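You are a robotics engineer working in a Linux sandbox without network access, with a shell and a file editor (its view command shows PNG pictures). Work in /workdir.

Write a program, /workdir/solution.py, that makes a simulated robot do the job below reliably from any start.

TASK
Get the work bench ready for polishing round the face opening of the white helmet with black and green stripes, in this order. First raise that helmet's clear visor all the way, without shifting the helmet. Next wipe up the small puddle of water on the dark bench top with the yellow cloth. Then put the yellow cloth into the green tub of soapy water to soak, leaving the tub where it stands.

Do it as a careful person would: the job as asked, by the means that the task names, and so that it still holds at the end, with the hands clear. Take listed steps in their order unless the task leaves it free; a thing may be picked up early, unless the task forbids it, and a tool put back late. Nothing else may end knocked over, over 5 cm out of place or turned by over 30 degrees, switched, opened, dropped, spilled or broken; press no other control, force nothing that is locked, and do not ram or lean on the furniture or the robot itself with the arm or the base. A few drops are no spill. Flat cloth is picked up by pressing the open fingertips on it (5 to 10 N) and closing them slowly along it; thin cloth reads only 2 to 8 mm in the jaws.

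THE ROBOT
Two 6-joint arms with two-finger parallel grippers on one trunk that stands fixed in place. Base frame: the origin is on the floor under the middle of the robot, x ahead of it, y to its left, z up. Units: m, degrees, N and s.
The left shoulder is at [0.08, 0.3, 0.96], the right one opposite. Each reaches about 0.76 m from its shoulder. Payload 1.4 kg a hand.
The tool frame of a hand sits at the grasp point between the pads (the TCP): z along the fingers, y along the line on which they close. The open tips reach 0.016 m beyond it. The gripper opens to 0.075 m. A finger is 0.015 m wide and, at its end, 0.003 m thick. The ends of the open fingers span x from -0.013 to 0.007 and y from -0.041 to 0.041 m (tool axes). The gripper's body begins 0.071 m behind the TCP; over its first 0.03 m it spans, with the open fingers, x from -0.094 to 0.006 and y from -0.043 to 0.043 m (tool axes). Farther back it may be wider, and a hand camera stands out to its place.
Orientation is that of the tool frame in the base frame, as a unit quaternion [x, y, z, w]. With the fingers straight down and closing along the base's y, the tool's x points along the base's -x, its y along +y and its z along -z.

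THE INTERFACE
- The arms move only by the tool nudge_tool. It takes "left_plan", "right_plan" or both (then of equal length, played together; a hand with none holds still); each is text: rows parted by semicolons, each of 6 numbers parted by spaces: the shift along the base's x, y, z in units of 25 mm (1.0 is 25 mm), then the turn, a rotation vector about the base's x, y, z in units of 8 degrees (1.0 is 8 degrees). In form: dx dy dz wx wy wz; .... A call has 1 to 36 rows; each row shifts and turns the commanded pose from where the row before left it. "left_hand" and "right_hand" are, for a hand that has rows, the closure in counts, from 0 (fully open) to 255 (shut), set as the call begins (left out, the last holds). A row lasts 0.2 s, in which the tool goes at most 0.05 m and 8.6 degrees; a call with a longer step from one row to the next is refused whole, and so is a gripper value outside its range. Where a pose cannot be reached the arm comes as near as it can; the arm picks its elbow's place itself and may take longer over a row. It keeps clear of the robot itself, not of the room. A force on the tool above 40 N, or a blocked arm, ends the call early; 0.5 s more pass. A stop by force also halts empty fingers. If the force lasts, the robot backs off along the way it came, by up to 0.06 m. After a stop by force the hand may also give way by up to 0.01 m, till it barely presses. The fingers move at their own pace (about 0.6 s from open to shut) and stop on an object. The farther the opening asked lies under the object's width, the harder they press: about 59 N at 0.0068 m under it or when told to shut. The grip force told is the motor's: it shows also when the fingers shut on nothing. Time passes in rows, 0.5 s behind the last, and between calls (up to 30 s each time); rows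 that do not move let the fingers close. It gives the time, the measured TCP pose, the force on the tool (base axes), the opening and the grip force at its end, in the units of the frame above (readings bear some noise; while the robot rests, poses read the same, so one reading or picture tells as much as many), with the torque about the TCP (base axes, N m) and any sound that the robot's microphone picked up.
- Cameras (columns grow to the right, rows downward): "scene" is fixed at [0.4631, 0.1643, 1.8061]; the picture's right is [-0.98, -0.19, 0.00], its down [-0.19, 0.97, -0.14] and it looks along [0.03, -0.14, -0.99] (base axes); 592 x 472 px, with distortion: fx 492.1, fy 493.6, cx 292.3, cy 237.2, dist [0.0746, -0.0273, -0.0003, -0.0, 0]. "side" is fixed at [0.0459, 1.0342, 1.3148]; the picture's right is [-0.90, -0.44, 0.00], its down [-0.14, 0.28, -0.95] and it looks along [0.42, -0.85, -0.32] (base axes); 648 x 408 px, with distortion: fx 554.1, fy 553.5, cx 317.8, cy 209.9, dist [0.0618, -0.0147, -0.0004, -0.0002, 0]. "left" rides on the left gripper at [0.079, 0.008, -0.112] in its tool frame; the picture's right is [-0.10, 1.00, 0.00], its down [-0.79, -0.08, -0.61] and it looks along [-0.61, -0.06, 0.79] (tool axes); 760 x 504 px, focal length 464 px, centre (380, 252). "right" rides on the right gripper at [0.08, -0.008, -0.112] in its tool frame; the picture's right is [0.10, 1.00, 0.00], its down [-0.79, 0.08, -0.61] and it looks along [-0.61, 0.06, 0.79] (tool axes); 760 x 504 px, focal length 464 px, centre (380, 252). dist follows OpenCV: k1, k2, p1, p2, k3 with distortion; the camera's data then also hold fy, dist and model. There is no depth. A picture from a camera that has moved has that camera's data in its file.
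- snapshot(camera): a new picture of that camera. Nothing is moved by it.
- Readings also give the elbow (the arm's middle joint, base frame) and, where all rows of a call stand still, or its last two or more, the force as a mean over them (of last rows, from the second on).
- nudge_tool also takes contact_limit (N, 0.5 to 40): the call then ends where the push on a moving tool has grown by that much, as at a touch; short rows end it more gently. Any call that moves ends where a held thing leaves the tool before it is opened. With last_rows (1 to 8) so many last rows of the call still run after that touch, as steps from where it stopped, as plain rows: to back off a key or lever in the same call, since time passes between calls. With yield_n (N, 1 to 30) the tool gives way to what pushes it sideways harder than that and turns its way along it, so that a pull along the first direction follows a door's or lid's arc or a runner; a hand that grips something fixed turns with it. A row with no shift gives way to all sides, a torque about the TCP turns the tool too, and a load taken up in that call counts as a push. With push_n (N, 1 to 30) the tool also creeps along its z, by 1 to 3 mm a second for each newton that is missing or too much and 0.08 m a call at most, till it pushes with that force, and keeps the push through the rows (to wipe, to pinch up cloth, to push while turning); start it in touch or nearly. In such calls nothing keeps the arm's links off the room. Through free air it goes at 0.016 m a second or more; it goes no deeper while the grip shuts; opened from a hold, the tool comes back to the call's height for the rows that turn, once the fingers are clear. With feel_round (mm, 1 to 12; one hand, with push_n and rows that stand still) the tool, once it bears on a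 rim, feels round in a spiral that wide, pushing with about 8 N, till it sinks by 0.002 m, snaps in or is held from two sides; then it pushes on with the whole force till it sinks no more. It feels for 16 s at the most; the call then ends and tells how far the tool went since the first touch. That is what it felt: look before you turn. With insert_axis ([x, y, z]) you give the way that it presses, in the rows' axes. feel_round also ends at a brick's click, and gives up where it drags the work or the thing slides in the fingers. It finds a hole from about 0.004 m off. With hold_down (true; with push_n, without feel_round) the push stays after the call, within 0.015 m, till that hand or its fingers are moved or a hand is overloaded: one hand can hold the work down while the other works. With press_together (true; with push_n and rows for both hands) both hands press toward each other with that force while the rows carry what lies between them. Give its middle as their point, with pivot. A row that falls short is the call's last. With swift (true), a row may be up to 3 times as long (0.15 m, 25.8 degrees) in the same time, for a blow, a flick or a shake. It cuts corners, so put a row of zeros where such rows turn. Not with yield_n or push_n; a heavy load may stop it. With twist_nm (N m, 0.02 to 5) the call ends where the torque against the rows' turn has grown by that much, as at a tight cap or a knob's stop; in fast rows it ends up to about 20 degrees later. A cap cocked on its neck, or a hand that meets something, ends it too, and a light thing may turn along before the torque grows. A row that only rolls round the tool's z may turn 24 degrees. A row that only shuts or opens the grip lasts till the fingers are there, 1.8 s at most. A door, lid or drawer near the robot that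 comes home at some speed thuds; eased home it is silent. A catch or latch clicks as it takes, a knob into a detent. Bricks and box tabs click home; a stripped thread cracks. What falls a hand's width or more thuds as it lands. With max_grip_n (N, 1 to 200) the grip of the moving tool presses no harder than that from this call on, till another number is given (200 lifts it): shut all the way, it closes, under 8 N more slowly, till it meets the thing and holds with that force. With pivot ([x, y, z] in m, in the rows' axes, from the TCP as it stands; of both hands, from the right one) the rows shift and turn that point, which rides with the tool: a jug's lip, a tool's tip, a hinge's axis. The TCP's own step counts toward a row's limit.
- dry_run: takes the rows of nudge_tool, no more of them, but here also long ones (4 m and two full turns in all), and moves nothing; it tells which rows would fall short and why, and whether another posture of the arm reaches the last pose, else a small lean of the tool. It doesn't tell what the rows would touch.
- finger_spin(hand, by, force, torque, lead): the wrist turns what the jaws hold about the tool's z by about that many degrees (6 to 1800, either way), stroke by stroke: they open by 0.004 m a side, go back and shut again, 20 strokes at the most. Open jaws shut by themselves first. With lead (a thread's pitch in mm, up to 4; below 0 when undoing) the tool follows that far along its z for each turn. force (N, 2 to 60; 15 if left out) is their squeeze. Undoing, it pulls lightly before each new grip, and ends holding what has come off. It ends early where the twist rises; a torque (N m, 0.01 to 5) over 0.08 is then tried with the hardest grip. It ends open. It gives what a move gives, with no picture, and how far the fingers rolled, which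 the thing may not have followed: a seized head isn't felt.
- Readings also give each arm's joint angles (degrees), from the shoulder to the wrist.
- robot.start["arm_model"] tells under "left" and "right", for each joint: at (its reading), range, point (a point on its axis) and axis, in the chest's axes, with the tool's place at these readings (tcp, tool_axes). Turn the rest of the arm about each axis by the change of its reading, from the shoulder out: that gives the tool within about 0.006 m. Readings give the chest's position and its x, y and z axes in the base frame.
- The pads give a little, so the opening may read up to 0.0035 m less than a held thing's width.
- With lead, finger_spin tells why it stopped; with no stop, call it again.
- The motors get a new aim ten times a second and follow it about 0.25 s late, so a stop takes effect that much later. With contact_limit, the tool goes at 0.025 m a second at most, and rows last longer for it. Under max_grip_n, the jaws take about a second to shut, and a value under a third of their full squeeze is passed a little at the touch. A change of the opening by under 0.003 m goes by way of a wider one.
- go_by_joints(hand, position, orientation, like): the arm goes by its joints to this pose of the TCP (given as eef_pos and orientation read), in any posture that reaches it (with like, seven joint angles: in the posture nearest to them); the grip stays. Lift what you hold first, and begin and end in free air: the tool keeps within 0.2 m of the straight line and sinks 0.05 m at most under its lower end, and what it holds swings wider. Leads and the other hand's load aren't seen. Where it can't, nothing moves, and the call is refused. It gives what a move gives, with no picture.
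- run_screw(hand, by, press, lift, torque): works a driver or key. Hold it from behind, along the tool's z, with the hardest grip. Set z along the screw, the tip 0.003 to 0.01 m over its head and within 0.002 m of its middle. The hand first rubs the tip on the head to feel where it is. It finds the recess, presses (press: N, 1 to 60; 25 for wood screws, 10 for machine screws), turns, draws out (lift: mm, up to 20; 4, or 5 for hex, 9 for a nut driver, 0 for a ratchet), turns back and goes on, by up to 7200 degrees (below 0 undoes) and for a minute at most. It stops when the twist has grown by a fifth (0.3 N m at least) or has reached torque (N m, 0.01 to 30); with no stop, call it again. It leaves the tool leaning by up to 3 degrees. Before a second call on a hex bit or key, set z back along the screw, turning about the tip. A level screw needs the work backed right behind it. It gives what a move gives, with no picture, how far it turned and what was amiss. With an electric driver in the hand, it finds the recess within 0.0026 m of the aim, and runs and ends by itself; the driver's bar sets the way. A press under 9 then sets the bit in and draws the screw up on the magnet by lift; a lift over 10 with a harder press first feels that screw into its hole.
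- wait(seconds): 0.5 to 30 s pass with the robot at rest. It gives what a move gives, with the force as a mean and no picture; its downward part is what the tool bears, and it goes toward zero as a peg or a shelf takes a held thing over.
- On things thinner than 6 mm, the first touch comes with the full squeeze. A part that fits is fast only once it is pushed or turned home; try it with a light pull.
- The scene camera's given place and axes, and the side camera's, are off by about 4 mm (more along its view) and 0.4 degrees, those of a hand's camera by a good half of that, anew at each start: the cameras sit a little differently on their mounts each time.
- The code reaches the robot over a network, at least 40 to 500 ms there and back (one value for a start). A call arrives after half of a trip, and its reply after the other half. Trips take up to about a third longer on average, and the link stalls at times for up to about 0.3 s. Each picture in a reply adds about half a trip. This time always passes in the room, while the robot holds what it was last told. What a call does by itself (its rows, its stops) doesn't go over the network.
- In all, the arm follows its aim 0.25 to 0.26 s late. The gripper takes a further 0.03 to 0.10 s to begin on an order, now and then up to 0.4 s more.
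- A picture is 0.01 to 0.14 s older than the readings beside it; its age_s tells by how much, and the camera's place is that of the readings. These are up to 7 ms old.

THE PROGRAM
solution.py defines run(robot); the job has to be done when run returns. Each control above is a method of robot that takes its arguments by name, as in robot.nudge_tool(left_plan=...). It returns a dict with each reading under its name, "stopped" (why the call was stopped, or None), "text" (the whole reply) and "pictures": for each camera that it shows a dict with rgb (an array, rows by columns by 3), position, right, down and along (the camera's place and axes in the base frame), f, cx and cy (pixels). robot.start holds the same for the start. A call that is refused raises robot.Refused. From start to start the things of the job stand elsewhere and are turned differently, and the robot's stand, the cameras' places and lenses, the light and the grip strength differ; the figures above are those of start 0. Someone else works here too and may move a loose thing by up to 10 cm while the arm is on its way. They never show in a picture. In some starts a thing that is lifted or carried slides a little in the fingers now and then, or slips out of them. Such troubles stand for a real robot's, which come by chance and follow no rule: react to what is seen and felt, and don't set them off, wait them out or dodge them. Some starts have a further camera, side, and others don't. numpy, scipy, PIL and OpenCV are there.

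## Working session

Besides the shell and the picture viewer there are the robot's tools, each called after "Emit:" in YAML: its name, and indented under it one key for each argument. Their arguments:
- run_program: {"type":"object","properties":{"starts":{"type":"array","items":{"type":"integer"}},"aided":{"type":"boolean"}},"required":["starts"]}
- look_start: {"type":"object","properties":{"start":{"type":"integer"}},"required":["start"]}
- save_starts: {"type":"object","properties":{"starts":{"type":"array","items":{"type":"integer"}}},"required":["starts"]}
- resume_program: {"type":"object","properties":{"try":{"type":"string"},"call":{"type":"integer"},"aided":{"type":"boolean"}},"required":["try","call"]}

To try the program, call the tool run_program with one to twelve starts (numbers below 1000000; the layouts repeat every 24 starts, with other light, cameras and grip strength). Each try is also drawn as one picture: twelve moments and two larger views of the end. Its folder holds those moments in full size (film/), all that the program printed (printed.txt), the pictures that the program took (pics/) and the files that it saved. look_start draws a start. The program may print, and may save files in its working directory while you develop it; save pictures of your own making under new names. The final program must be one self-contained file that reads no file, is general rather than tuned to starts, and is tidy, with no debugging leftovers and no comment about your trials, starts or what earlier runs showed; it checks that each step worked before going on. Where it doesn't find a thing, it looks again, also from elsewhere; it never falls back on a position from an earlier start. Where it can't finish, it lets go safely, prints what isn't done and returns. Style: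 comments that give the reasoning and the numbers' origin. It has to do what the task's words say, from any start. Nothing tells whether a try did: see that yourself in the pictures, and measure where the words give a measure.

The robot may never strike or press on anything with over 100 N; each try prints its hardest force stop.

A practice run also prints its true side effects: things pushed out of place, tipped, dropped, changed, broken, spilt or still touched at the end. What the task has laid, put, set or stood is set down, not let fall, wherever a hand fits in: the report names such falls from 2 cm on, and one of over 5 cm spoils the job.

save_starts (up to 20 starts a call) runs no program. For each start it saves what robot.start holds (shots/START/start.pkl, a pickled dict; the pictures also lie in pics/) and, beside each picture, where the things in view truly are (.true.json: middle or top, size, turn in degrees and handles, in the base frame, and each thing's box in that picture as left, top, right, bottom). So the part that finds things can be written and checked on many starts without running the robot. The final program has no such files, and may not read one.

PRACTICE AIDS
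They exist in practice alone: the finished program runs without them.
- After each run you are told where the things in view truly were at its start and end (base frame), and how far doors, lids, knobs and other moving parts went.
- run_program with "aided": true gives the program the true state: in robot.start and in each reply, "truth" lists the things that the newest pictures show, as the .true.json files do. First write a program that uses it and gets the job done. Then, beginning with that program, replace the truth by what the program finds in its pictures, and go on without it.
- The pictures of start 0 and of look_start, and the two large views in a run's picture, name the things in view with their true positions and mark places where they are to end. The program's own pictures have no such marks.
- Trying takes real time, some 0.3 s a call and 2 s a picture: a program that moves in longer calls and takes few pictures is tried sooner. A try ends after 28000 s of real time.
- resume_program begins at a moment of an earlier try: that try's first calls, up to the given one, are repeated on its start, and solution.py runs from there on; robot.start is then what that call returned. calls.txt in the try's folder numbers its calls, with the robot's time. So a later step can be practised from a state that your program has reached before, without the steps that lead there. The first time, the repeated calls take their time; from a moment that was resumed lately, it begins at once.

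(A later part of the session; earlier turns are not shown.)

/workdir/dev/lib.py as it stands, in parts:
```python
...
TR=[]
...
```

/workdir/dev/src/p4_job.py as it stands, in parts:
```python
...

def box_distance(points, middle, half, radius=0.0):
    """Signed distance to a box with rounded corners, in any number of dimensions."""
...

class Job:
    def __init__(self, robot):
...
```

View /workdir/dev/z.png

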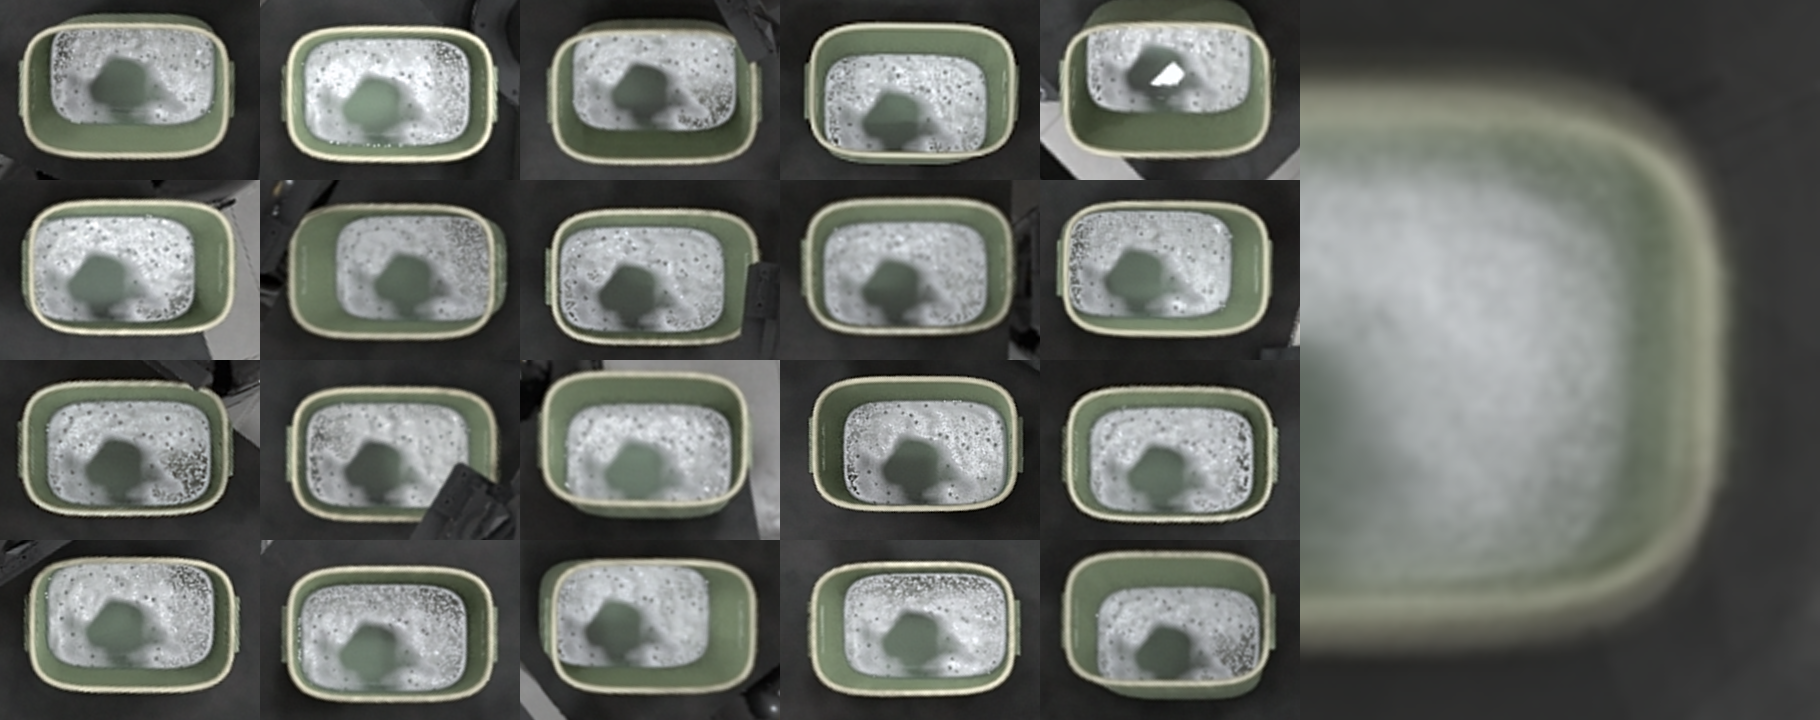

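```bash
cd /workdir/dev; cat > src/p3_bench.py <<'E'
# ---------------------------------------------------------------------------------- on the bench

def box_distance(points, middle, half, radius=0.0):
    """Signed distance to a box with rounded corners, in any number of dimensions."""
    outside = np.abs(points - middle) - half + radius
    return length(np.maximum(outside, 0)) + np.minimum(outside.max(-1), 0) - radius


class Tub:
    """The tub, by the middle line of its rim; `yaw` is the way of its long side."""
    HALF, CORNER, RIM = np.array([0.101, 0.064]), 0.04, BENCH + 0.128

    def __init__(self, middle, yaw):
        self.middle, self.yaw = np.array([*middle[:2], self.RIM]), yaw

    def outside(self, points):
        """Level distance from the rim; negative over the opening."""
        return box_distance(((points - self.middle) @ about(Z, self.yaw))[..., :2], 0, self.HALF, self.CORNER)

    def distance(self, points):
        """Distance from the wall, which with rim, handles and taper is 0.014 m thick."""
        level, above = np.abs(self.outside(points)) - 0.007, points[..., 2] - self.RIM
        return np.where(above > 0, np.hypot(np.maximum(level, 0), above), np.maximum(level, above))

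    def rim(self):
        turn = np.radians(np.arange(0, 360, 3))
        points = self.middle + 0.08 * np.c_[np.cos(turn), np.sin(turn), 0 * turn]
        for _ in range(8):  # slide each point along its radius onto the rim
            points = points - 0.8 * self.outside(points)[:, None] * np.c_[np.cos(turn), np.sin(turn), 0 * turn]
        return points


def find_tub(picture):
    """The tub, known by its rim: a thin cream line of known shape and height round pale green."""
    pixel = 0.0025
    view, valid, places = picture.from_above(np.array([0.45, 0.1, Tub.RIM - 0.003]), 0.65, pixel)
    red, green, blue = view.transpose(2, 0, 1)
    grey = view.mean(2) + 10
    tint = (np.minimum(red, green) - blue) / grey  # 0.1 to 0.2 on the tub, 0 on grey, 1 on yellow
    pale = (tint > 0.04) & (tint < 0.45) & (green > 0.93 * red) & valid
    ridge = 1 - cv2.morphologyEx(grey, cv2.MORPH_OPEN, np.ones((7, 7), np.uint8)) / grey
    line = cv2.GaussianBlur((pale * np.clip(ridge / 0.15, 0, 1)).astype(np.float32), (0, 0), 0.8)
    best = (0.0, None)
    for yaw in range(0, 180, 3):
        stencil = np.zeros((101, 101), np.float32)
        index = np.round(Tub([0, 0], yaw).rim()[:, :2] / pixel).astype(int) + 50
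        np.add.at(stencil, tuple(index.T), 1 / len(index))
        scores = cv2.filter2D(line, -1, stencil, borderType=cv2.BORDER_CONSTANT)
        top = np.unravel_index(scores.argmax(), scores.shape)
        if scores[top] > best[0]:
            best = (scores[top], Tub(places[top], yaw))
    trace("tub", best[0], best[1] and best[1].middle, best[1] and best[1].yaw)  #DBG
    return best[1] if best[0] > 0.35 else None


def yellow_parts(picture):
    red, green, blue = cv2.blur(picture.rgb, (3, 3)).transpose(2, 0, 1)
    return (np.minimum(red, green) > 1.8 * blue + 15) & (green > 0.7 * red) & (green < 1.1 * red)


class Cloth:
    """The cloth as it lies: its middle, the way of its long side, and points all over it."""

    def __init__(self, points, whole):
        self.points, self.whole, self.middle = points, whole, points.mean(0)
        self.yaw = bearing(np.linalg.eigh(np.cov(points[:, :2].T))[1][:, 1])


def find_cloth(picture, height=BENCH + 0.008):
    """The yellow cloth. Being matt, it is a pure yellow (green 0.89, blue 0.05 of its red); the
    glossy yellow of helmets and packets holds three to five times as much blue."""
    labels, count = ndimage.label(ndimage.binary_closing(yellow_parts(picture), iterations=2))
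    found = []
    for label in 1 + np.flatnonzero(np.bincount(labels.ravel())[1:] > 100):
        part = labels == label
        rows, columns = np.nonzero(part)
        red, green, blue = np.median(picture.rgb[part], 0)
        uv = np.c_[columns, rows]
        if not np.all((picture.onto(uv[::20], height) - picture.origin) @ picture.axes[:, 2] > 0):
            continue  # above the horizon
        view, valid, places = picture.from_above(picture.onto(uv.mean(0), height)[0], 0.15, 0.003)
        points = places[sample(part, picture.project(places).round()) & valid]
        odd = np.hypot((green / red - 0.89) / 0.06, max(blue / red - 0.05, 0) / 0.09)
        trace("yellow", len(points) * 9e-6, odd, places[50, 50])  #DBG
        # Crumpled or partly hidden it still covers 0.002 m2; spread out it is 0.015 m2.
        if odd < 1 and 0.002 < len(points) * 0.003 ** 2 < 0.03:
            whole = picture.free[ndimage.binary_dilation(part, iterations=3)].all()
            found.append(Cloth(points, whole))
    return max(found, key=lambda cloth: len(cloth.points), default=None)


def find_water(picture, middle, half, radii):
    """Patches of water round `middle`, as (place, radius), the most distinct first.

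    Water is a fifth to a third lighter than the dark bench. The bench's own mottling is as strong
    but soft, so water is told by a sharp step to darker all the way round.
    """
    pixel = max(0.0007, 0.7 / picture.scale(middle))
    view, valid, places = picture.from_above(np.array([*middle[:2], BENCH]), half, pixel)
    grey = np.log(np.maximum(view.mean(2), 0) + 8)
    plain = valid & (np.ptp(cv2.blur(view, (5, 5)), axis=2) < 0.2 * view.mean(2) + 6)
    smooth = cv2.GaussianBlur(grey, (0, 0), 0.9)
    turn = np.radians(np.arange(0, 360, 10))
    ways, found = np.c_[np.cos(turn), np.sin(turn)], []
    for radius in radii:
        size = radius / pixel
        capped = np.minimum(grey, cv2.GaussianBlur(grey, (0, 0), size) + 0.5)
        blobs = cv2.GaussianBlur(capped, (0, 0), 0.45 * size) - cv2.GaussianBlur(capped, (0, 0), 0.9 * size)
        peaks = (blobs == ndimage.maximum_filter(blobs, int(size) | 1)) & (blobs > 0.015) & plain
        reach = np.arange(0.3 * size, 1.9 * size + 4)
        for row, column in np.argwhere(peaks):
            rays = [column, row] + ways[:, None] * reach[:, None]
            values = sample(smooth, rays)
            drops = values[:, :-4] - values[:, 4:]
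            edge = drops.argmax(1)
            each = np.arange(len(ways))
            inner, outer, border = values[:, 0], values[each, edge + 4], rays[each, edge + 2]
            good = sample(plain, rays[each, edge + 4].round()) & sample(plain, border.round())
            sharp = np.percentile(drops.max(1) * good, 20)
            contrast, round_about = np.median(inner - outer), np.subtract(*np.percentile(outer, [85, 15]))
            ragged = np.median(np.abs(np.diff(edge, append=edge[0]))) / size
            dark = np.median(outer) < np.log(0.55 * np.percentile(picture.grey[::8, ::8], 98) + 8)
            if sharp > 0.06 and 0.08 < contrast < 0.6 and round_about < 0.35 and ragged < 0.2 and dark:
                centre = border.mean(0)
                found.append((sharp, sample(places, centre[None])[0], length(border - centre).mean() * pixel))
                trace("water", *found[-1], contrast, round_about, ragged)  #DBG
    patches = []
    for _, place, radius in sorted(found, key=lambda patch: -patch[0]):
        if all(length(place - other) > size for other, size in patches):
            patches.append((place, radius))
    return patches


E
python - <<'E'
f='/workdir/dev/src/p4_job.py'; s=open(f).read()
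a=s.index('def box_distance'); b=s.index('class Job')
open(f,'w').write(s[:a]+s[b:])
E
cat > t14.py <<'E'
from lib import *
def fmt(a): return ' '.join(str(np.round(x,3)) for x in a[1:])
for s in starts():
    S=st(s); T=things(s); o,R=hframe(s); pd=o+R@[.469,.031,-.126]
    for c in sys.argv[1:]:
        p=Picture(S['pictures'][c]); t0=time.time(); TR.clear(); t=find_tub(p); out=[s,c,'tub %.2f'%TR[-1][1],t and ((t.middle-T['green tub']['centre'])[:2]*1000).round(),t and wrap(t.yaw-T['green tub']['yaw']-90,180)]
        TR.clear(); k=find_cloth(p); out+=['cloth',k and ((k.middle-T['yellow polishing cloth']['centre'])[:2]*1000).round(),k and round(wrap(k.yaw-bearing(R[:,0]),180)),[float(round(a[2],1)) for a in TR]]
        TR.clear(); w=find_water(p,np.array([.45,.15,.75]),.6,(.016,.025,.036)); out+=['water',[(((a-pd)[:2]*1000).round(),float(round(b,3))) for a,b in w],'%.1fs'%(time.time()-t0)]
        print(*out)
        for a in TR:
            if length(a[2]-pd)>.03 or a is max(TR,key=lambda a:a[1]): print('      ',fmt(a))
E
timeout 500 python -u t14.py scene
```

```text
0 scene tub 0.86 [-5. -3.] 1.0 cloth [ 28. -14.] 16 [1.7999999523162842, 1.5, 2.299999952316284, 0.10000000149011612] water [(array([-6.,  4.]), 0.025), (array([ 27., 142.]), 0.017), (array([ 43., 243.]), 0.015), (array([ 220., -241.]), 0.027), (array([ 307., -262.]), 0.028), (array([-52., 113.]), 0.017), (array([ 295., -406.]), 0.019), (array([ 267., -365.]), 0.02), (array([358., 121.]), 0.014), (array([-140., -307.]), 0.013), (array([ 304., -346.]), 0.016), (array([ 273., -244.]), 0.022), (array([15., 97.]), 0.02), (array([ 492., -495.]), 0.021), (array([375., 131.]), 0.016)] 9.4s
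       0.078 [ 0.292 -0.159  0.75 ] 0.013 0.126 0.178 0.094
       0.093 [0.38  0.261 0.75 ] 0.017 0.13 0.154 0.094
       0.064 [0.447 0.244 0.75 ] 0.02 0.134 0.269 0.188
       0.131 [0.459 0.289 0.75 ] 0.017 0.249 0.307 0.094
       0.125 [0.475 0.39  0.75 ] 0.015 0.187 0.23 0.094
       0.088 [ 0.699 -0.218  0.75 ] 0.02 0.157 0.302 0.141
       0.065 [ 0.705 -0.096  0.75 ] 0.022 0.221 0.303 0.188
       0.09 [ 0.727 -0.258  0.75 ] 0.019 0.271 0.286 0.094
       0.07 [ 0.736 -0.198  0.75 ] 0.016 0.145 0.295 0.094
       0.091 [ 0.736 -0.109  0.75 ] 0.017 0.145 0.214 0.094
       0.082 [0.79  0.269 0.75 ] 0.014 0.125 0.144 0.094
       0.062 [0.807 0.279 0.75 ] 0.016 0.125 0.247 0.094
       0.063 [ 0.924 -0.347  0.75 ] 0.021 0.231 0.347 0.094
       0.172 [0.426 0.152 0.75 ] 0.025 0.183 0.21 0.06
       0.103 [ 0.652 -0.093  0.75 ] 0.027 0.3 0.339 0.12
       0.102 [ 0.74  -0.114  0.75 ] 0.028 0.262 0.264 0.06
1 scene tub 0.91 [-0.  3.] -1.0 cloth [1. 5.] -3 [0.10000000149011612, 2.4000000953674316, 1.7999999523162842] water [(array([  24., -380.]), 0.01), (array([-51., 294.]), 0.026), (array([-54., 345.]), 0.024), (array([335.,  -9.]), 0.026), (array([543., 375.]), 0.018), (array([ 387., -185.]), 0.009), (array([ 10., 291.]), 0.018), (array([299.,   2.]), 0.011), (array([174., 376.]), 0.024), (array([378.,  -8.]), 0.013), (array([400.,  44.]), 0.016), (array([13., -6.]), 0.017), (array([-64., 376.]), 0.017), (array([446., -64.]), 0.032), (array([462., -18.]), 0.014), (array([310., 223.]), 0.017), (array([390.,  92.]), 0.022), (array([-110.,  277.]), 0.046), (array([416.,   1.]), 0.01), (array([243., 214.]), 0.017)] 7.4s
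       0.093 [0.173 0.75  0.75 ] 0.017 0.179 0.248 0.104
       0.12 [0.184 0.71  0.75 ] 0.017 0.278 0.238 0.104
       0.133 [0.246 0.665 0.75 ] 0.018 0.331 0.343 0.104
       0.361 [ 0.26  -0.005  0.75 ] 0.01 0.319 0.13 0.0
       0.103 [0.405 0.75  0.75 ] 0.015 0.209 0.241 0.104
       0.061 [0.479 0.589 0.75 ] 0.017 0.103 0.122 0.104
       0.129 [0.535 0.376 0.75 ] 0.011 0.318 0.268 0.0
       0.068 [0.547 0.597 0.75 ] 0.017 0.13 0.189 0.0
       0.067 [0.565 0.387 0.75 ] 0.02 0.211 0.192 0.104
       0.108 [0.614 0.366 0.75 ] 0.013 0.235 0.255 0.0
       0.139 [0.624 0.189 0.75 ] 0.009 0.22 0.254 0.0
       0.066 [0.627 0.467 0.75 ] 0.022 0.223 0.336 0.104
       0.099 [0.637 0.418 0.75 ] 0.016 0.162 0.257 0.104
       0.062 [0.652 0.375 0.75 ] 0.01 0.16 0.256 0.0
       0.073 [0.687 0.314 0.75 ] 0.02 0.124 0.177 0.104
       0.08 [0.698 0.356 0.75 ] 0.014 0.125 0.149 0.052
       0.159 [0.779 0.75  0.75 ] 0.018 0.365 0.346 0.104
       0.182 [0.185 0.668 0.75 ] 0.026 0.406 0.347 0.066
       0.173 [0.183 0.719 0.75 ] 0.024 0.257 0.196 0.133
       0.121 [0.41 0.75 0.75] 0.024 0.272 0.23 0.199
       0.165 [0.571 0.366 0.75 ] 0.026 0.211 0.21 0.066
       0.097 [0.644 0.421 0.75 ] 0.027 0.267 0.247 0.1
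       0.087 [0.682 0.31  0.75 ] 0.032 0.168 0.267 0.066
       0.072 [0.783 0.75  0.75 ] 0.026 0.404 0.35 0.133
       0.062 [0.126 0.651 0.75 ] 0.046 0.24 0.278 0.138
       0.152 [0.185 0.672 0.75 ] 0.029 0.302 0.342 0.046
2 scene tub 0.78 [-9. -1.] 0.0 cloth [-8. -1.] -3 [0.10000000149011612, 2.0, 1.600000023841858] water [(array([130., 558.]), 0.013), (array([175., 588.]), 0.008), (array([ 115., -409.]), 0.013), (array([280., 553.]), 0.014), (array([617., -28.]), 0.031), (array([150., 608.]), 0.01), (array([-9., -1.]), 0.026), (array([ 617., -128.]), 0.015), (array([ -82., -105.]), 0.012), (array([ -24., -377.]), 0.018), (array([ 197., -212.]), 0.011), (array([ 246., -275.]), 0.016), (array([  18., -342.]), 0.015), (array([ 68., 488.]), 0.014), (array([ 262., -369.]), 0.036), (array([ 216., -241.]), 0.024), (array([168., 598.]), 0.024), (array([ 301., -340.]), 0.017), (array([ 300., -254.]), 0.015), (array([326., 143.]), 0.012), (array([-509., -377.]), 0.015), (array([  72., -406.]), 0.018), (array([325., 402.]), 0.023), (array([  2., 475.]), 0.023), (array([279., 614.]), 0.046)] 7.2s
       0.083 [-0.077 -0.279  0.75 ] 0.015 0.142 0.199 0.106
       0.153 [ 0.35  -0.008  0.75 ] 0.012 0.561 0.2 0.0
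       0.134 [ 0.409 -0.279  0.75 ] 0.018 0.185 0.199 0.106
       0.126 [ 0.426 -0.277  0.75 ] 0.019 0.186 0.304 0.106
       0.067 [0.434 0.573 0.75 ] 0.023 0.251 0.238 0.106
       0.123 [ 0.45  -0.244  0.75 ] 0.015 0.38 0.335 0.106
       0.12 [0.5   0.586 0.75 ] 0.014 0.199 0.157 0.053
       0.082 [ 0.504 -0.308  0.75 ] 0.018 0.204 0.346 0.106
       0.307 [ 0.547 -0.311  0.75 ] 0.013 0.459 0.185 0.0
       0.376 [0.562 0.656 0.75 ] 0.013 0.525 0.298 0.0
       0.212 [0.583 0.706 0.75 ] 0.01 0.433 0.029 0.0
       0.36 [0.607 0.686 0.75 ] 0.008 0.567 0.096 0.0
       0.134 [ 0.629 -0.114  0.75 ] 0.011 0.171 0.131 0.0
       0.112 [ 0.644 -0.153  0.75 ] 0.013 0.221 0.338 0.0
       0.128 [ 0.678 -0.177  0.75 ] 0.016 0.276 0.261 0.106
       0.086 [ 0.697 -0.264  0.75 ] 0.019 0.164 0.285 0.106
       0.293 [0.712 0.651 0.75 ] 0.014 0.38 0.122 0.106
       0.094 [ 0.733 -0.242  0.75 ] 0.017 0.194 0.261 0.053
       0.086 [ 0.732 -0.156  0.75 ] 0.015 0.148 0.159 0.106
       0.085 [0.758 0.241 0.75 ] 0.012 0.167 0.242 0.0
       0.073 [0.757 0.5   0.75 ] 0.023 0.152 0.28 0.106
       0.176 [ 1.049 -0.03   0.75 ] 0.015 0.293 0.184 0.0
       0.1 [0.6   0.696 0.75 ] 0.024 0.242 0.236 0.0
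       0.114 [ 0.648 -0.143  0.75 ] 0.024 0.31 0.342 0.068
       0.117 [ 0.694 -0.271  0.75 ] 0.036 0.318 0.344 0.068
       0.082 [ 0.733 -0.162  0.75 ] 0.03 0.218 0.308 0.068
       0.083 [0.593 0.697 0.75 ] 0.03 0.177 0.304 0.047
       0.094 [ 0.668 -0.185  0.75 ] 0.034 0.391 0.326 0.094
       0.062 [0.711 0.712 0.75 ] 0.046 0.226 0.33 0.188
       0.249 [1.049 0.07  0.75 ] 0.031 0.389 0.246 0.141
3 scene tub 0.84 [ 1. -1.] -1.0 cloth [ 2. -1.] -5 [2.700000047683716, 0.0, 1.7000000476837158] water [(array([-254., -251.]), 0.026), (array([269., 620.]), 0.013), (array([-0.,  0.]), 0.026), (array([288., 628.]), 0.013), (array([272., 545.]), 0.009), (array([137., 325.]), 0.015), (array([ 154., -548.]), 0.024), (array([ 13., 214.]), 0.023), (array([252., 565.]), 0.013), (array([  91., -397.]), 0.019), (array([581., 425.]), 0.016), (array([101., 244.]), 0.015), (array([ 32., 252.]), 0.016), (array([  99., -435.]), 0.016), (array([ 378., -441.]), 0.01), (array([ 257., -280.]), 0.013), (array([588., 460.]), 0.016), (array([282., 641.]), 0.028), (array([ 46., 223.]), 0.016), (array([ 311., -260.]), 0.017), (array([ 272., -370.]), 0.02), (array([ 309., -346.]), 0.014), (array([261., 553.]), 0.032), (array([437., 417.]), 0.014), (array([ 87., 295.]), 0.017), (array([616., 417.]), 0.017), (array([ 291., -303.]), 0.01), (array([390., 131.]), 0.015), (array([513., 549.]), 0.013), (array([410., 134.]), 0.019), (array([ 235., -227.]), 0.02), (array([ 280., -247.]), 0.02), (array([ 336., -218.]), 0.021), (array([459., 397.]), 0.018), (array([343., 538.]), 0.027), (array([ 165., -387.]), 0.031), (array([413., 429.]), 0.023)] 6.1s
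       0.171 [0.44 0.31 0.75] 0.018 0.239 0.207 0.059
       0.143 [0.464 0.35  0.75 ] 0.016 0.366 0.34 0.117
       0.105 [0.478 0.321 0.75 ] 0.016 0.331 0.33 0.059
       0.081 [0.519 0.393 0.75 ] 0.017 0.204 0.303 0.0
       0.168 [ 0.523 -0.3    0.75 ] 0.019 0.236 0.16 0.117
       0.142 [ 0.532 -0.337  0.75 ] 0.016 0.261 0.269 0.117
       0.166 [0.533 0.342 0.75 ] 0.015 0.3 0.234 0.117
       0.221 [0.569 0.423 0.75 ] 0.015 0.425 0.292 0.117
       0.105 [ 0.584 -0.45   0.75 ] 0.021 0.217 0.292 0.117
       0.067 [ 0.667 -0.129  0.75 ] 0.02 0.175 0.332 0.117
       0.173 [0.684 0.663 0.75 ] 0.013 0.251 0.075 0.0
       0.126 [ 0.689 -0.182  0.75 ] 0.013 0.226 0.168 0.0
       0.31 [0.701 0.718 0.75 ] 0.013 0.462 0.16 0.0
       0.251 [0.705 0.643 0.75 ] 0.009 0.343 0.077 0.0
       0.101 [ 0.705 -0.273  0.75 ] 0.02 0.144 0.184 0.117
       0.067 [ 0.713 -0.15   0.75 ] 0.02 0.178 0.198 0.117
       0.262 [0.721 0.725 0.75 ] 0.013 0.396 0.299 0.0
       0.078 [ 0.723 -0.205  0.75 ] 0.01 0.128 0.237 0.0
       0.093 [ 0.742 -0.248  0.75 ] 0.014 0.13 0.091 0.0
       0.104 [ 0.743 -0.162  0.75 ] 0.017 0.148 0.217 0.117
       0.067 [ 0.768 -0.12   0.75 ] 0.021 0.25 0.259 0.117
       0.134 [ 0.81  -0.343  0.75 ] 0.01 0.248 0.322 0.0
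       0.073 [0.823 0.229 0.75 ] 0.015 0.137 0.169 0.117
       0.068 [0.842 0.232 0.75 ] 0.019 0.16 0.299 0.117
       0.061 [0.843 0.235 0.75 ] 0.02 0.138 0.333 0.117
       0.06 [0.845 0.527 0.75 ] 0.023 0.18 0.34 0.117
       0.081 [0.87  0.515 0.75 ] 0.014 0.23 0.168 0.0
       0.065 [0.891 0.495 0.75 ] 0.018 0.122 0.316 0.0
       0.073 [0.945 0.647 0.75 ] 0.013 0.122 0.165 0.0
       0.167 [1.013 0.523 0.75 ] 0.016 0.261 0.259 0.117
       0.107 [1.02  0.557 0.75 ] 0.016 0.288 0.108 0.0
       0.081 [1.026 0.53  0.75 ] 0.02 0.204 0.293 0.176
       0.079 [1.048 0.515 0.75 ] 0.017 0.101 0.281 0.117
       0.311 [ 0.178 -0.153  0.75 ] 0.026 0.594 0.155 0.075
       0.18 [0.445 0.312 0.75 ] 0.023 0.281 0.283 0.075
       0.162 [ 0.526 -0.303  0.75 ] 0.023 0.283 0.19 0.075
       0.183 [ 0.586 -0.45   0.75 ] 0.024 0.213 0.138 0.15
       0.064 [ 0.597 -0.289  0.75 ] 0.031 0.187 0.188 0.075
       0.076 [0.7   0.645 0.75 ] 0.029 0.194 0.28 0.113
       0.139 [0.715 0.727 0.75 ] 0.018 0.306 0.274 0.038
       0.101 [ 0.747 -0.165  0.75 ] 0.026 0.26 0.245 0.15
       0.064 [0.776 0.636 0.75 ] 0.027 0.141 0.145 0.075
       0.168 [ 0.52 -0.31  0.75] 0.032 0.286 0.234 0.104
       0.083 [0.694 0.651 0.75 ] 0.032 0.222 0.253 0.104
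       0.106 [0.714 0.739 0.75 ] 0.028 0.238 0.254 0.104
5 scene tub 0.77 [-4.  4.] -1.0 cloth [3. 8.] 2 [1.7999999523162842, 0.20000000298023224, 2.4000000953674316] water [(array([ 466., -460.]), 0.012), (array([-4.,  8.]), 0.026), (array([ -6., 213.]), 0.015), (array([ 224., -238.]), 0.028), (array([ 272., -371.]), 0.037), (array([ 205., -212.]), 0.012), (array([ -39., -397.]), 0.038), (array([ 308., -254.]), 0.031), (array([ 308., -337.]), 0.017), (array([-80., 178.]), 0.016), (array([304.,  90.]), 0.013), (array([-186., -359.]), 0.019)] 5.7s
       0.062 [ 0.246 -0.261  0.75 ] 0.019 0.101 0.209 0.112
       0.082 [0.352 0.276 0.75 ] 0.016 0.146 0.077 0.112
       0.154 [0.427 0.311 0.75 ] 0.015 0.258 0.334 0.112
       0.115 [ 0.637 -0.115  0.75 ] 0.012 0.219 0.189 0.0
       0.076 [ 0.707 -0.264  0.75 ] 0.02 0.17 0.348 0.112
       0.071 [0.736 0.188 0.75 ] 0.013 0.095 0.157 0.112
       0.095 [ 0.74 -0.24  0.75] 0.017 0.165 0.313 0.056
       0.086 [ 0.739 -0.154  0.75 ] 0.016 0.138 0.189 0.112
       0.242 [ 0.898 -0.362  0.75 ] 0.012 0.346 0.224 0.0
       0.139 [ 0.656 -0.14   0.75 ] 0.028 0.292 0.317 0.072
       0.118 [ 0.704 -0.273  0.75 ] 0.037 0.312 0.35 0.072
       0.099 [ 0.741 -0.156  0.75 ] 0.031 0.267 0.335 0.072
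       0.108 [ 0.393 -0.299  0.75 ] 0.038 0.326 0.279 0.1
6 scene tub 0.88 [ 2. -1.] 1.0 cloth [6. 4.] 3 [2.0999999046325684, 2.5, 0.10000000149011612] water [(array([661., -41.]), 0.01), (array([1., 3.]), 0.026), (array([633.,  -7.]), 0.012), (array([ 14., 290.]), 0.014), (array([ 280., -762.]), 0.017), (array([333.,  -7.]), 0.029), (array([377., -10.]), 0.013), (array([ 18., 255.]), 0.018), (array([ 373., -803.]), 0.024), (array([408.,  42.]), 0.027), (array([ 687., -193.]), 0.023), (array([ 227., -824.]), 0.017), (array([394.,  87.]), 0.028), (array([183., 374.]), 0.019), (array([331., 207.]), 0.017), (array([463., -20.]), 0.015), (array([-107.,   20.]), 0.042), (array([456., -60.]), 0.021), (array([209., 262.]), 0.037), (array([372.,  30.]), 0.022)] 5.5s
       0.174 [0.25  0.664 0.75 ] 0.014 0.278 0.328 0.108
       0.121 [0.255 0.629 0.75 ] 0.018 0.212 0.232 0.108
       0.091 [0.419 0.749 0.75 ] 0.019 0.229 0.28 0.108
       0.091 [ 0.463 -0.45   0.75 ] 0.017 0.242 0.238 0.108
       0.165 [ 0.516 -0.388  0.75 ] 0.017 0.326 0.284 0.108
       0.084 [0.567 0.581 0.75 ] 0.017 0.121 0.257 0.108
       0.064 [0.608 0.404 0.75 ] 0.022 0.18 0.268 0.108
       0.118 [ 0.61  -0.429  0.75 ] 0.024 0.187 0.128 0.162
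       0.124 [0.613 0.364 0.75 ] 0.013 0.245 0.29 0.054
       0.065 [0.627 0.461 0.75 ] 0.019 0.251 0.346 0.108
       0.083 [0.639 0.414 0.75 ] 0.015 0.146 0.211 0.108
       0.074 [0.692 0.314 0.75 ] 0.021 0.126 0.302 0.108
       0.082 [0.7   0.354 0.75 ] 0.015 0.151 0.246 0.054
       0.179 [0.87  0.368 0.75 ] 0.012 0.331 0.337 0.054
       0.278 [0.897 0.333 0.75 ] 0.01 0.315 0.234 0.0
       0.066 [0.138 0.395 0.75 ] 0.033 0.115 0.333 0.069
       0.082 [0.421 0.748 0.75 ] 0.026 0.204 0.336 0.138
       0.065 [0.445 0.637 0.75 ] 0.037 0.151 0.131 0.104
       0.163 [0.569 0.367 0.75 ] 0.029 0.316 0.323 0.069
       0.091 [0.631 0.461 0.75 ] 0.028 0.289 0.319 0.138
       0.098 [0.645 0.416 0.75 ] 0.027 0.261 0.222 0.069
       0.096 [0.924 0.181 0.75 ] 0.023 0.393 0.292 0.069
       0.074 [0.13  0.394 0.75 ] 0.042 0.235 0.336 0.096
       0.087 [0.639 0.415 0.75 ] 0.038 0.292 0.321 0.192
7 scene tub 0.85 [-1.  2.] -1.0 cloth [-3. -4.] -8 [2.5999999046325684, 0.10000000149011612] water [(array([ -22., -449.]), 0.01), (array([1., 2.]), 0.026), (array([103., 223.]), 0.018), (array([-312., -441.]), 0.017), (array([-365., -442.]), 0.011), (array([ 258., -274.]), 0.013), (array([-321., -426.]), 0.016), (array([ -15., -475.]), 0.019), (array([ 667., -116.]), 0.014), (array([ 316., -258.]), 0.024), (array([ 335., -417.]), 0.009), (array([ 104., -507.]), 0.02), (array([287., 304.]), 0.031), (array([ 292., -297.]), 0.01), (array([  39., -496.]), 0.018), (array([ 276., -366.]), 0.019), (array([ 310., -341.]), 0.013), (array([ 238., -224.]), 0.019)] 5.5s
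       0.127 [ 0.018 -0.344  0.75 ] 0.011 0.17 0.34 0.051
       0.105 [ 0.061 -0.329  0.75 ] 0.016 0.221 0.276 0.101
       0.142 [ 0.07  -0.343  0.75 ] 0.017 0.21 0.241 0.101
       0.304 [ 0.36  -0.351  0.75 ] 0.01 0.424 0.122 0.0
       0.101 [ 0.367 -0.377  0.75 ] 0.019 0.198 0.174 0.101
       0.074 [ 0.421 -0.398  0.75 ] 0.018 0.181 0.283 0.101
       0.09 [ 0.486 -0.41   0.75 ] 0.02 0.259 0.311 0.101
       0.149 [0.485 0.32  0.75 ] 0.015 0.305 0.259 0.101
       0.062 [ 0.62  -0.126  0.75 ] 0.019 0.127 0.128 0.101
       0.113 [ 0.64  -0.176  0.75 ] 0.013 0.228 0.201 0.101
       0.073 [ 0.658 -0.268  0.75 ] 0.019 0.121 0.104 0.101
       0.083 [ 0.674 -0.199  0.75 ] 0.01 0.135 0.218 0.0
       0.065 [ 0.692 -0.243  0.75 ] 0.013 0.102 0.104 0.051
       0.09 [ 0.694 -0.158  0.75 ] 0.016 0.153 0.224 0.101
       0.094 [ 0.717 -0.319  0.75 ] 0.009 0.284 0.28 0.0
       0.097 [ 1.049 -0.018  0.75 ] 0.014 0.267 0.247 0.101
< truncated lines 178-403 >
...., -420.]), 0.016), (array([ 258., -273.]), 0.014), (array([ 272., -372.]), 0.036), (array([ 228., -235.]), 0.029), (array([ 310., -252.]), 0.016), (array([223., 554.]), 0.029), (array([ 417., -465.]), 0.012), (array([ 310., -339.]), 0.015), (array([457., 407.]), 0.015), (array([385., 143.]), 0.015), (array([ 175., -379.]), 0.029), (array([376., 426.]), 0.024), (array([ 335., -209.]), 0.02), (array([ 279., -239.]), 0.02), (array([109., 461.]), 0.017), (array([ 143., -127.]), 0.039), (array([302., 543.]), 0.022), (array([-184., -358.]), 0.017)] 8.0s
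       0.287 [0.168 0.049 0.75 ] 0.02 0.572 0.327 0.129
       0.061 [ 0.248 -0.26   0.75 ] 0.017 0.108 0.207 0.0
       0.197 [ 0.269 -0.079  0.75 ] 0.011 0.405 0.226 0.0
       0.241 [0.412 0.317 0.75 ] 0.017 0.304 0.121 0.129
       0.241 [0.41  0.421 0.75 ] 0.013 0.36 0.321 0.0
       0.196 [0.463 0.433 0.75 ] 0.014 0.544 0.223 0.129
       0.197 [0.495 0.357 0.75 ] 0.015 0.312 0.31 0.129
       0.15 [ 0.502 -0.322  0.75 ] 0.016 0.258 0.295 0.129
       0.157 [ 0.506 -0.284  0.75 ] 0.017 0.197 0.114 0.129
       0.064 [0.541 0.559 0.75 ] 0.017 0.181 0.215 0.129
       0.091 [ 0.643 -0.114  0.75 ] 0.013 0.37 0.294 0.0
       0.106 [0.651 0.661 0.75 ] 0.019 0.34 0.222 0.0
       0.278 [0.667 0.722 0.75 ] 0.012 0.485 0.206 0.0
       0.268 [0.668 0.647 0.75 ] 0.01 0.317 0.062 0.0
       0.087 [ 0.667 -0.125  0.75 ] 0.021 0.205 0.2 0.129
       0.135 [ 0.69  -0.176  0.75 ] 0.014 0.277 0.218 0.129
       0.1 [ 0.707 -0.265  0.75 ] 0.019 0.166 0.19 0.129
       0.065 [ 0.711 -0.141  0.75 ] 0.02 0.219 0.225 0.129
       0.062 [0.734 0.641 0.75 ] 0.022 0.129 0.125 0.064
       0.086 [ 0.742 -0.241  0.75 ] 0.015 0.16 0.133 0.0
       0.114 [ 0.742 -0.154  0.75 ] 0.016 0.166 0.221 0.129
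       0.067 [ 0.768 -0.112  0.75 ] 0.02 0.219 0.255 0.129
       0.238 [0.785 0.726 0.75 ] 0.014 0.46 0.262 0.0
       0.069 [0.808 0.524 0.75 ] 0.024 0.205 0.334 0.129
       0.071 [0.817 0.24  0.75 ] 0.015 0.152 0.182 0.129
       0.238 [ 0.837 -0.41   0.75 ] 0.011 0.35 0.333 0.0
       0.09 [ 0.849 -0.368  0.75 ] 0.012 0.283 0.346 0.0
       0.077 [0.889 0.505 0.75 ] 0.015 0.113 0.295 0.129
       0.262 [ 0.114 -0.36   0.75 ] 0.031 0.456 0.21 0.082
       0.172 [0.17  0.049 0.75 ] 0.022 0.57 0.334 0.082
       0.165 [ 0.503 -0.289  0.75 ] 0.025 0.247 0.173 0.082
       0.233 [ 0.592 -0.417  0.75 ] 0.032 0.349 0.289 0.082
       0.069 [ 0.607 -0.281  0.75 ] 0.029 0.144 0.234 0.082
       0.127 [ 0.66  -0.138  0.75 ] 0.029 0.179 0.342 0.082
       0.26 [0.667 0.723 0.75 ] 0.013 0.455 0.2 0.0
       0.107 [0.666 0.646 0.75 ] 0.023 0.221 0.279 0.082
       0.132 [ 0.704 -0.274  0.75 ] 0.036 0.251 0.329 0.082
       0.094 [ 0.747 -0.158  0.75 ] 0.025 0.262 0.175 0.082
       0.062 [ 0.576 -0.03   0.75 ] 0.039 0.136 0.103 0.115
       0.114 [0.655 0.651 0.75 ] 0.029 0.218 0.315 0.086
       0.152 [0.665 0.734 0.75 ] 0.023 0.338 0.26 0.029
17 scene tub 0.83 [-5. -3.] -1.0 cloth [ 0. -7.] 3 [0.10000000149011612, 2.200000047683716, 1.7999999523162842] water [(array([182., 521.]), 0.012), (array([ 157., -444.]), 0.009), (array([ 227., -411.]), 0.034), (array([ 78., 331.]), 0.016), (array([ 446., -444.]), 0.01), (array([-259., -364.]), 0.016), (array([-5., -8.]), 0.026), (array([ 413., -598.]), 0.011), (array([ 214., -482.]), 0.017), (array([ -70., -163.]), 0.013), (array([  67., -390.]), 0.015), (array([ 203., -214.]), 0.011), (array([ 222., -248.]), 0.024), (array([  53., -286.]), 0.021), (array([ 69., 230.]), 0.015), (array([  8., 232.]), 0.015), (array([ 250., -276.]), 0.013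), (array([-121., -214.]), 0.017), (array([ 95., 474.]), 0.014), (array([ 145., -591.]), 0.018), (array([-263., -201.]), 0.021), (array([ 92., 509.]), 0.014), (array([ 311., -260.]), 0.029), (array([ 263., -358.]), 0.029), (array([380., 150.]), 0.016), (array([341., 131.]), 0.013), (array([ 273., -246.]), 0.02), (array([ 300., -341.]), 0.012), (array([ 128., -444.]), 0.021), (array([ 321., -369.]), 0.017), (array([-177.,  279.]), 0.016), (array([ 329., -217.]), 0.021), (array([ 168., -277.]), 0.041)] 8.4s
       0.099 [ 0.169 -0.053  0.75 ] 0.021 0.314 0.321 0.102
       0.198 [ 0.173 -0.216  0.75 ] 0.016 0.282 0.31 0.0
       0.065 [0.255 0.426 0.75 ] 0.016 0.094 0.057 0.0
       0.179 [ 0.362 -0.016  0.75 ] 0.013 0.468 0.247 0.051
       0.129 [0.44 0.38 0.75] 0.015 0.357 0.296 0.102
       0.154 [ 0.485 -0.138  0.75 ] 0.021 0.476 0.324 0.102
       0.169 [ 0.499 -0.242  0.75 ] 0.015 0.38 0.309 0.102
       0.152 [0.501 0.377 0.75 ] 0.015 0.289 0.279 0.102
       0.238 [0.51  0.479 0.75 ] 0.016 0.461 0.306 0.102
       0.094 [0.524 0.657 0.75 ] 0.014 0.187 0.32 0.0
       0.102 [0.527 0.621 0.75 ] 0.014 0.133 0.098 0.051
       0.075 [ 0.561 -0.296  0.75 ] 0.021 0.197 0.177 0.102
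       0.101 [ 0.577 -0.444  0.75 ] 0.018 0.427 0.283 0.102
       0.275 [ 0.589 -0.296  0.75 ] 0.009 0.345 0.167 0.0
       0.299 [0.615 0.669 0.75 ] 0.012 0.419 0.224 0.0
       0.162 [ 0.635 -0.067  0.75 ] 0.011 0.26 0.237 0.0
       0.185 [ 0.646 -0.334  0.75 ] 0.017 0.496 0.278 0.102
       0.128 [ 0.647 -0.107  0.75 ] 0.012 0.243 0.332 0.0
       0.071 [ 0.662 -0.079  0.75 ] 0.021 0.16 0.214 0.102
       0.119 [ 0.682 -0.128  0.75 ] 0.013 0.229 0.262 0.102
       0.079 [ 0.7   -0.216  0.75 ] 0.019 0.151 0.156 0.102
       0.079 [ 0.705 -0.098  0.75 ] 0.02 0.147 0.195 0.102
       0.078 [ 0.732 -0.193  0.75 ] 0.012 0.121 0.148 0.0
       0.086 [ 0.736 -0.109  0.75 ] 0.016 0.151 0.192 0.102
       0.072 [ 0.753 -0.222  0.75 ] 0.017 0.275 0.255 0.102
       0.064 [ 0.761 -0.069  0.75 ] 0.021 0.196 0.285 0.102
       0.081 [0.773 0.279 0.75 ] 0.013 0.149 0.15 0.0
       0.083 [0.812 0.298 0.75 ] 0.016 0.267 0.249 0.102
       0.191 [ 0.845 -0.45   0.75 ] 0.011 0.275 0.333 0.0
       0.215 [ 0.878 -0.296  0.75 ] 0.01 0.293 0.281 0.0
       0.111 [ 0.312 -0.066  0.75 ] 0.017 0.395 0.335 0.0
       0.066 [ 0.371 -0.011  0.75 ] 0.024 0.158 0.322 0.13
       0.159 [ 0.654 -0.1    0.75 ] 0.024 0.177 0.295 0.065
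       0.086 [ 0.695 -0.21   0.75 ] 0.029 0.171 0.244 0.098
       0.087 [ 0.743 -0.112  0.75 ] 0.029 0.24 0.198 0.065
       0.062 [ 0.6   -0.129  0.75 ] 0.041 0.116 0.225 0.136
       0.254 [ 0.659 -0.263  0.75 ] 0.034 0.527 0.32 0.09
18 scene tub 0.93 [-1.  2.] -1.0 cloth [-1. -0.] -10 [0.10000000149011612, 1.7999999523162842, 2.0999999046325684] water [(array([ 641., -297.]), 0.026), (array([ 379., -200.]), 0.014), (array([  57., -200.]), 0.012), (array([ 545., -242.]), 0.014), (array([443., -89.]), 0.032), (array([-109.,  339.]), 0.016), (array([296.,   0.]), 0.01), (array([-130.,  210.]), 0.022), (array([400.,  42.]), 0.043), (array([-129.,  251.]), 0.017), (array([-12.,   2.]), 0.027), (array([ 74., -99.]), 0.019), (array([491., -26.]), 0.019), (array([ 476., -104.]), 0.016), (array([462., -18.]), 0.018), (array([392.,  89.]), 0.029), (array([144., 323.]), 0.012), (array([322., -66.]), 0.031)] 8.6s
       0.116 [0.136 0.62  0.75 ] 0.018 0.177 0.312 0.096
       0.122 [0.142 0.661 0.75 ] 0.017 0.244 0.266 0.096
       0.188 [0.162 0.749 0.75 ] 0.016 0.449 0.339 0.096
       0.238 [0.328 0.21  0.75 ] 0.012 0.494 0.261 0.0
       0.064 [0.416 0.733 0.75 ] 0.012 0.121 0.146 0.096
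       0.143 [0.567 0.41  0.75 ] 0.01 0.364 0.262 0.096
       0.26 [0.65  0.211 0.75 ] 0.014 0.521 0.242 0.096
       0.084 [0.67  0.454 0.75 ] 0.016 0.146 0.21 0.096
       0.078 [0.72  0.352 0.75 ] 0.02 0.111 0.311 0.096
       0.069 [0.733 0.393 0.75 ] 0.018 0.184 0.299 0.096
       0.077 [0.748 0.306 0.75 ] 0.016 0.2 0.223 0.048
       0.084 [0.763 0.384 0.75 ] 0.019 0.374 0.317 0.096
       0.207 [0.816 0.168 0.75 ] 0.014 0.448 0.27 0.096
       0.127 [0.142 0.621 0.75 ] 0.022 0.194 0.347 0.061
       0.108 [0.345 0.311 0.75 ] 0.019 0.279 0.237 0.122
       0.063 [0.593 0.344 0.75 ] 0.031 0.163 0.201 0.061
       0.065 [0.664 0.5   0.75 ] 0.029 0.164 0.336 0.122
       0.091 [0.673 0.452 0.75 ] 0.03 0.251 0.326 0.061
       0.097 [0.715 0.346 0.75 ] 0.032 0.193 0.341 0.122
       0.062 [0.592 0.345 0.75 ] 0.037 0.156 0.263 0.127
       0.126 [0.671 0.452 0.75 ] 0.043 0.358 0.314 0.127
       0.191 [0.714 0.321 0.75 ] 0.032 0.442 0.347 0.085
       0.433 [0.912 0.113 0.75 ] 0.026 0.527 0.171 0.042
19 scene tub 0.71 [5. 2.] -1.0 cloth [  9. -20.] 0 [2.9000000953674316, 1.7000000476837158, 0.10000000149011612, 1.600000023841858] water [(array([4., 2.]), 0.026), (array([-245., -128.]), 0.023), (array([ 134., -485.]), 0.015), (array([-349., -461.]), 0.016), (array([ 132., -414.]), 0.016), (array([ 263., -275.]), 0.014), (array([  54., -548.]), 0.019), (array([ 106., -514.]), 0.03), (array([ 283., -377.]), 0.036), (array([ 312., -340.]), 0.011), (array([ 319., -260.]), 0.023), (array([  93., -433.]), 0.017), (array([ 297., -299.]), 0.01), (array([ 372., -458.]), 0.01), (array([ 309., -402.]), 0.018), (array([ 342., -214.]), 0.02), (array([ 243., -225.]), 0.018)] 9.4s
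       0.137 [ 0.083 -0.364  0.75 ] 0.016 0.142 0.199 0.094
       0.091 [ 0.486 -0.45   0.75 ] 0.019 0.166 0.189 0.094
       0.082 [ 0.525 -0.335  0.75 ] 0.017 0.09 0.235 0.189
       0.127 [ 0.564 -0.316  0.75 ] 0.016 0.499 0.297 0.094
       0.138 [ 0.566 -0.387  0.75 ] 0.015 0.227 0.183 0.094
       0.065 [ 0.675 -0.127  0.75 ] 0.018 0.15 0.113 0.094
       0.109 [ 0.695 -0.178  0.75 ] 0.014 0.246 0.193 0.094
       0.067 [ 0.715 -0.271  0.75 ] 0.018 0.141 0.12 0.094
       0.081 [ 0.729 -0.201  0.75 ] 0.01 0.142 0.182 0.0
       0.068 [ 0.741 -0.304  0.75 ] 0.018 0.172 0.294 0.094
       0.083 [ 0.744 -0.243  0.75 ] 0.011 0.115 0.085 0.0
       0.081 [ 0.749 -0.159  0.75 ] 0.016 0.134 0.238 0.094
       0.066 [ 0.774 -0.117  0.75 ] 0.02 0.198 0.253 0.094
       0.075 [ 0.805 -0.361  0.75 ] 0.01 0.187 0.289 0.0
       0.233 [ 0.188 -0.032  0.75 ] 0.023 0.445 0.272 0.06
       0.089 [ 0.538 -0.416  0.75 ] 0.03 0.262 0.241 0.121
       0.083 [ 0.715 -0.279  0.75 ] 0.036 0.173 0.265 0.181
       0.083 [ 0.751 -0.162  0.75 ] 0.023 0.195 0.233 0.06
       0.235 [ 0.187 -0.03   0.75 ] 0.023 0.587 0.265 0.042
       0.251 [0.436 0.1   0.75 ] 0.026 0.261 0.073 0.021
20 scene tub 0.83 [-3.  2.] 0.0 cloth [-4.  3.] -3 [2.5, 1.7999999523162842, 0.20000000298023224] water [(array([-254., -139.]), 0.01), (array([  94., -460.]), 0.02), (array([140., 380.]), 0.039), (array([-4.,  5.]), 0.026), (array([-25., 252.]), 0.017), (array([ 114., -498.]), 0.023), (array([ -5., 288.]), 0.016), (array([ 62., 279.]), 0.016), (array([ -5., 251.]), 0.021), (array([ -12., -359.]), 0.023), (array([   8., -391.]), 0.041), (array([  77., -391.]), 0.016), (array([  77., -349.]), 0.015), (array([ 253., -273.]), 0.013), (array([ 230., -220.]), 0.021), (array([ 310., -256.]), 0.025), (array([ 116., -398.]),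 0.021), (array([ 271., -363.]), 0.02), (array([ 302., -337.]), 0.012), (array([161., 329.]), 0.016), (array([ 330., -212.]), 0.02), (array([  70., -139.]), 0.037)] 8.1s
       0.315 [ 0.178 -0.091  0.75 ] 0.01 0.306 0.039 0.0
       0.216 [0.407 0.3   0.75 ] 0.017 0.327 0.141 0.096
       0.129 [ 0.418 -0.308  0.75 ] 0.017 0.209 0.09 0.096
       0.172 [0.427 0.336 0.75 ] 0.016 0.403 0.349 0.096
       0.155 [0.427 0.299 0.75 ] 0.021 0.312 0.342 0.096
       0.159 [0.494 0.327 0.75 ] 0.016 0.273 0.257 0.096
       0.132 [ 0.509 -0.343  0.75 ] 0.016 0.207 0.236 0.096
       0.115 [ 0.509 -0.301  0.75 ] 0.015 0.19 0.12 0.096
       0.29 [ 0.528 -0.415  0.75 ] 0.016 0.412 0.336 0.096
       0.065 [0.593 0.377 0.75 ] 0.016 0.118 0.169 0.096
       0.092 [ 0.662 -0.172  0.75 ] 0.021 0.222 0.305 0.096
       0.109 [ 0.685 -0.225  0.75 ] 0.013 0.22 0.248 0.096
       0.081 [ 0.703 -0.315  0.75 ] 0.02 0.125 0.211 0.096
       0.075 [ 0.734 -0.289  0.75 ] 0.012 0.122 0.145 0.048
       0.085 [ 0.738 -0.205  0.75 ] 0.017 0.149 0.243 0.096
       0.063 [ 0.762 -0.164  0.75 ] 0.02 0.237 0.284 0.144
       0.138 [ 0.421 -0.311  0.75 ] 0.023 0.221 0.222 0.061
       0.109 [ 0.509 -0.304  0.75 ] 0.022 0.159 0.164 0.061
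       0.294 [ 0.527 -0.412  0.75 ] 0.02 0.375 0.335 0.061
       0.195 [ 0.546 -0.45   0.75 ] 0.023 0.323 0.319 0.123
       0.084 [ 0.548 -0.35   0.75 ] 0.021 0.321 0.348 0.061
       0.086 [ 0.742 -0.209  0.75 ] 0.025 0.238 0.219 0.092
       0.129 [ 0.43  -0.319  0.75 ] 0.034 0.201 0.283 0.085
       0.134 [ 0.44  -0.343  0.75 ] 0.041 0.239 0.269 0.171
       0.061 [ 0.502 -0.091  0.75 ] 0.037 0.094 0.243 0.149
       0.062 [ 0.52  -0.299  0.75 ] 0.033 0.131 0.135 0.107
       0.268 [0.572 0.428 0.75 ] 0.039 0.561 0.331 0.085
21 scene tub 0.87 [  4. -11.] -1.0 cloth [ 5. -9.] -4 [2.799999952316284, 1.7999999523162842, 2.200000047683716, 0.20000000298023224] water [(array([-246., -156.]), 0.024), (array([ 5., -9.]), 0.026), (array([-368., -399.]), 0.016), (array([ 107., -432.]), 0.016), (array([ 46., 256.]), 0.016), (array([ 25., 223.]), 0.023), (array([  78., -390.]), 0.022), (array([ 339., -428.]), 0.009), (array([  15., -477.]), 0.016), (array([ 320., -270.]), 0.023), (array([193., 279.]), 0.013), (array([ 264., -288.]), 0.013), (array([112., 254.]), 0.016), (array([234., 334.]), 0.034), (array([ 310., -414.]), 0.018), (array([ 19., 292.]), 0.018), (array([ 243., -238.]), 0.02), (array([  68., -453.]), 0.022), (array([  89., -456.]), 0.017), (array([ 283., -379.]), 0.018), (array([ 298., -309.]), 0.01), (array([ 314., -352.]), 0.011), (array([ 191., -267.]), 0.019)] 8.0s
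       0.132 [ 0.054 -0.34   0.75 ] 0.014 0.213 0.265 0.052
       0.143 [ 0.064 -0.352  0.75 ] 0.016 0.229 0.219 0.104
       0.11 [ 0.447 -0.429  0.75 ] 0.016 0.265 0.237 0.104
       0.102 [0.451 0.271 0.75 ] 0.017 0.177 0.121 0.104
       0.085 [0.451 0.339 0.75 ] 0.018 0.179 0.269 0.104
       0.123 [0.478 0.304 0.75 ] 0.016 0.261 0.221 0.104
       0.08 [ 0.5   -0.405  0.75 ] 0.022 0.195 0.197 0.104
       0.101 [ 0.508 -0.34   0.75 ] 0.016 0.261 0.228 0.104
       0.079 [ 0.522 -0.408  0.75 ] 0.017 0.237 0.276 0.104
       0.123 [ 0.539 -0.384  0.75 ] 0.016 0.236 0.222 0.104
       0.101 [0.544 0.301 0.75 ] 0.016 0.243 0.213 0.104
       0.06 [ 0.623 -0.219  0.75 ] 0.019 0.126 0.301 0.104
       0.102 [0.625 0.326 0.75 ] 0.013 0.153 0.127 0.0
       0.082 [ 0.675 -0.191  0.75 ] 0.02 0.18 0.179 0.104
       0.102 [ 0.697 -0.24   0.75 ] 0.013 0.257 0.174 0.104
       0.074 [ 0.715 -0.331  0.75 ] 0.018 0.102 0.125 0.104
       0.072 [ 0.73  -0.261  0.75 ] 0.01 0.143 0.245 0.0
       0.088 [ 0.742 -0.366  0.75 ] 0.018 0.213 0.266 0.104
       0.068 [ 0.746 -0.304  0.75 ] 0.011 0.099 0.092 0.0
       0.082 [ 0.749 -0.219  0.75 ] 0.017 0.149 0.217 0.104
       0.112 [ 0.771 -0.38   0.75 ] 0.009 0.253 0.276 0.0
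       0.231 [ 0.186 -0.108  0.75 ] 0.024 0.533 0.18 0.099
       0.118 [0.457 0.271 0.75 ] 0.023 0.17 0.2 0.066
       0.113 [0.478 0.297 0.75 ] 0.024 0.248 0.31 0.066
       0.115 [ 0.51  -0.342  0.75 ] 0.022 0.242 0.263 0.066
       0.093 [0.666 0.382 0.75 ] 0.034 0.33 0.269 0.133
       0.103 [ 0.752 -0.222  0.75 ] 0.023 0.202 0.202 0.099
       0.071 [0.466 0.27  0.75 ] 0.034 0.187 0.311 0.046
```

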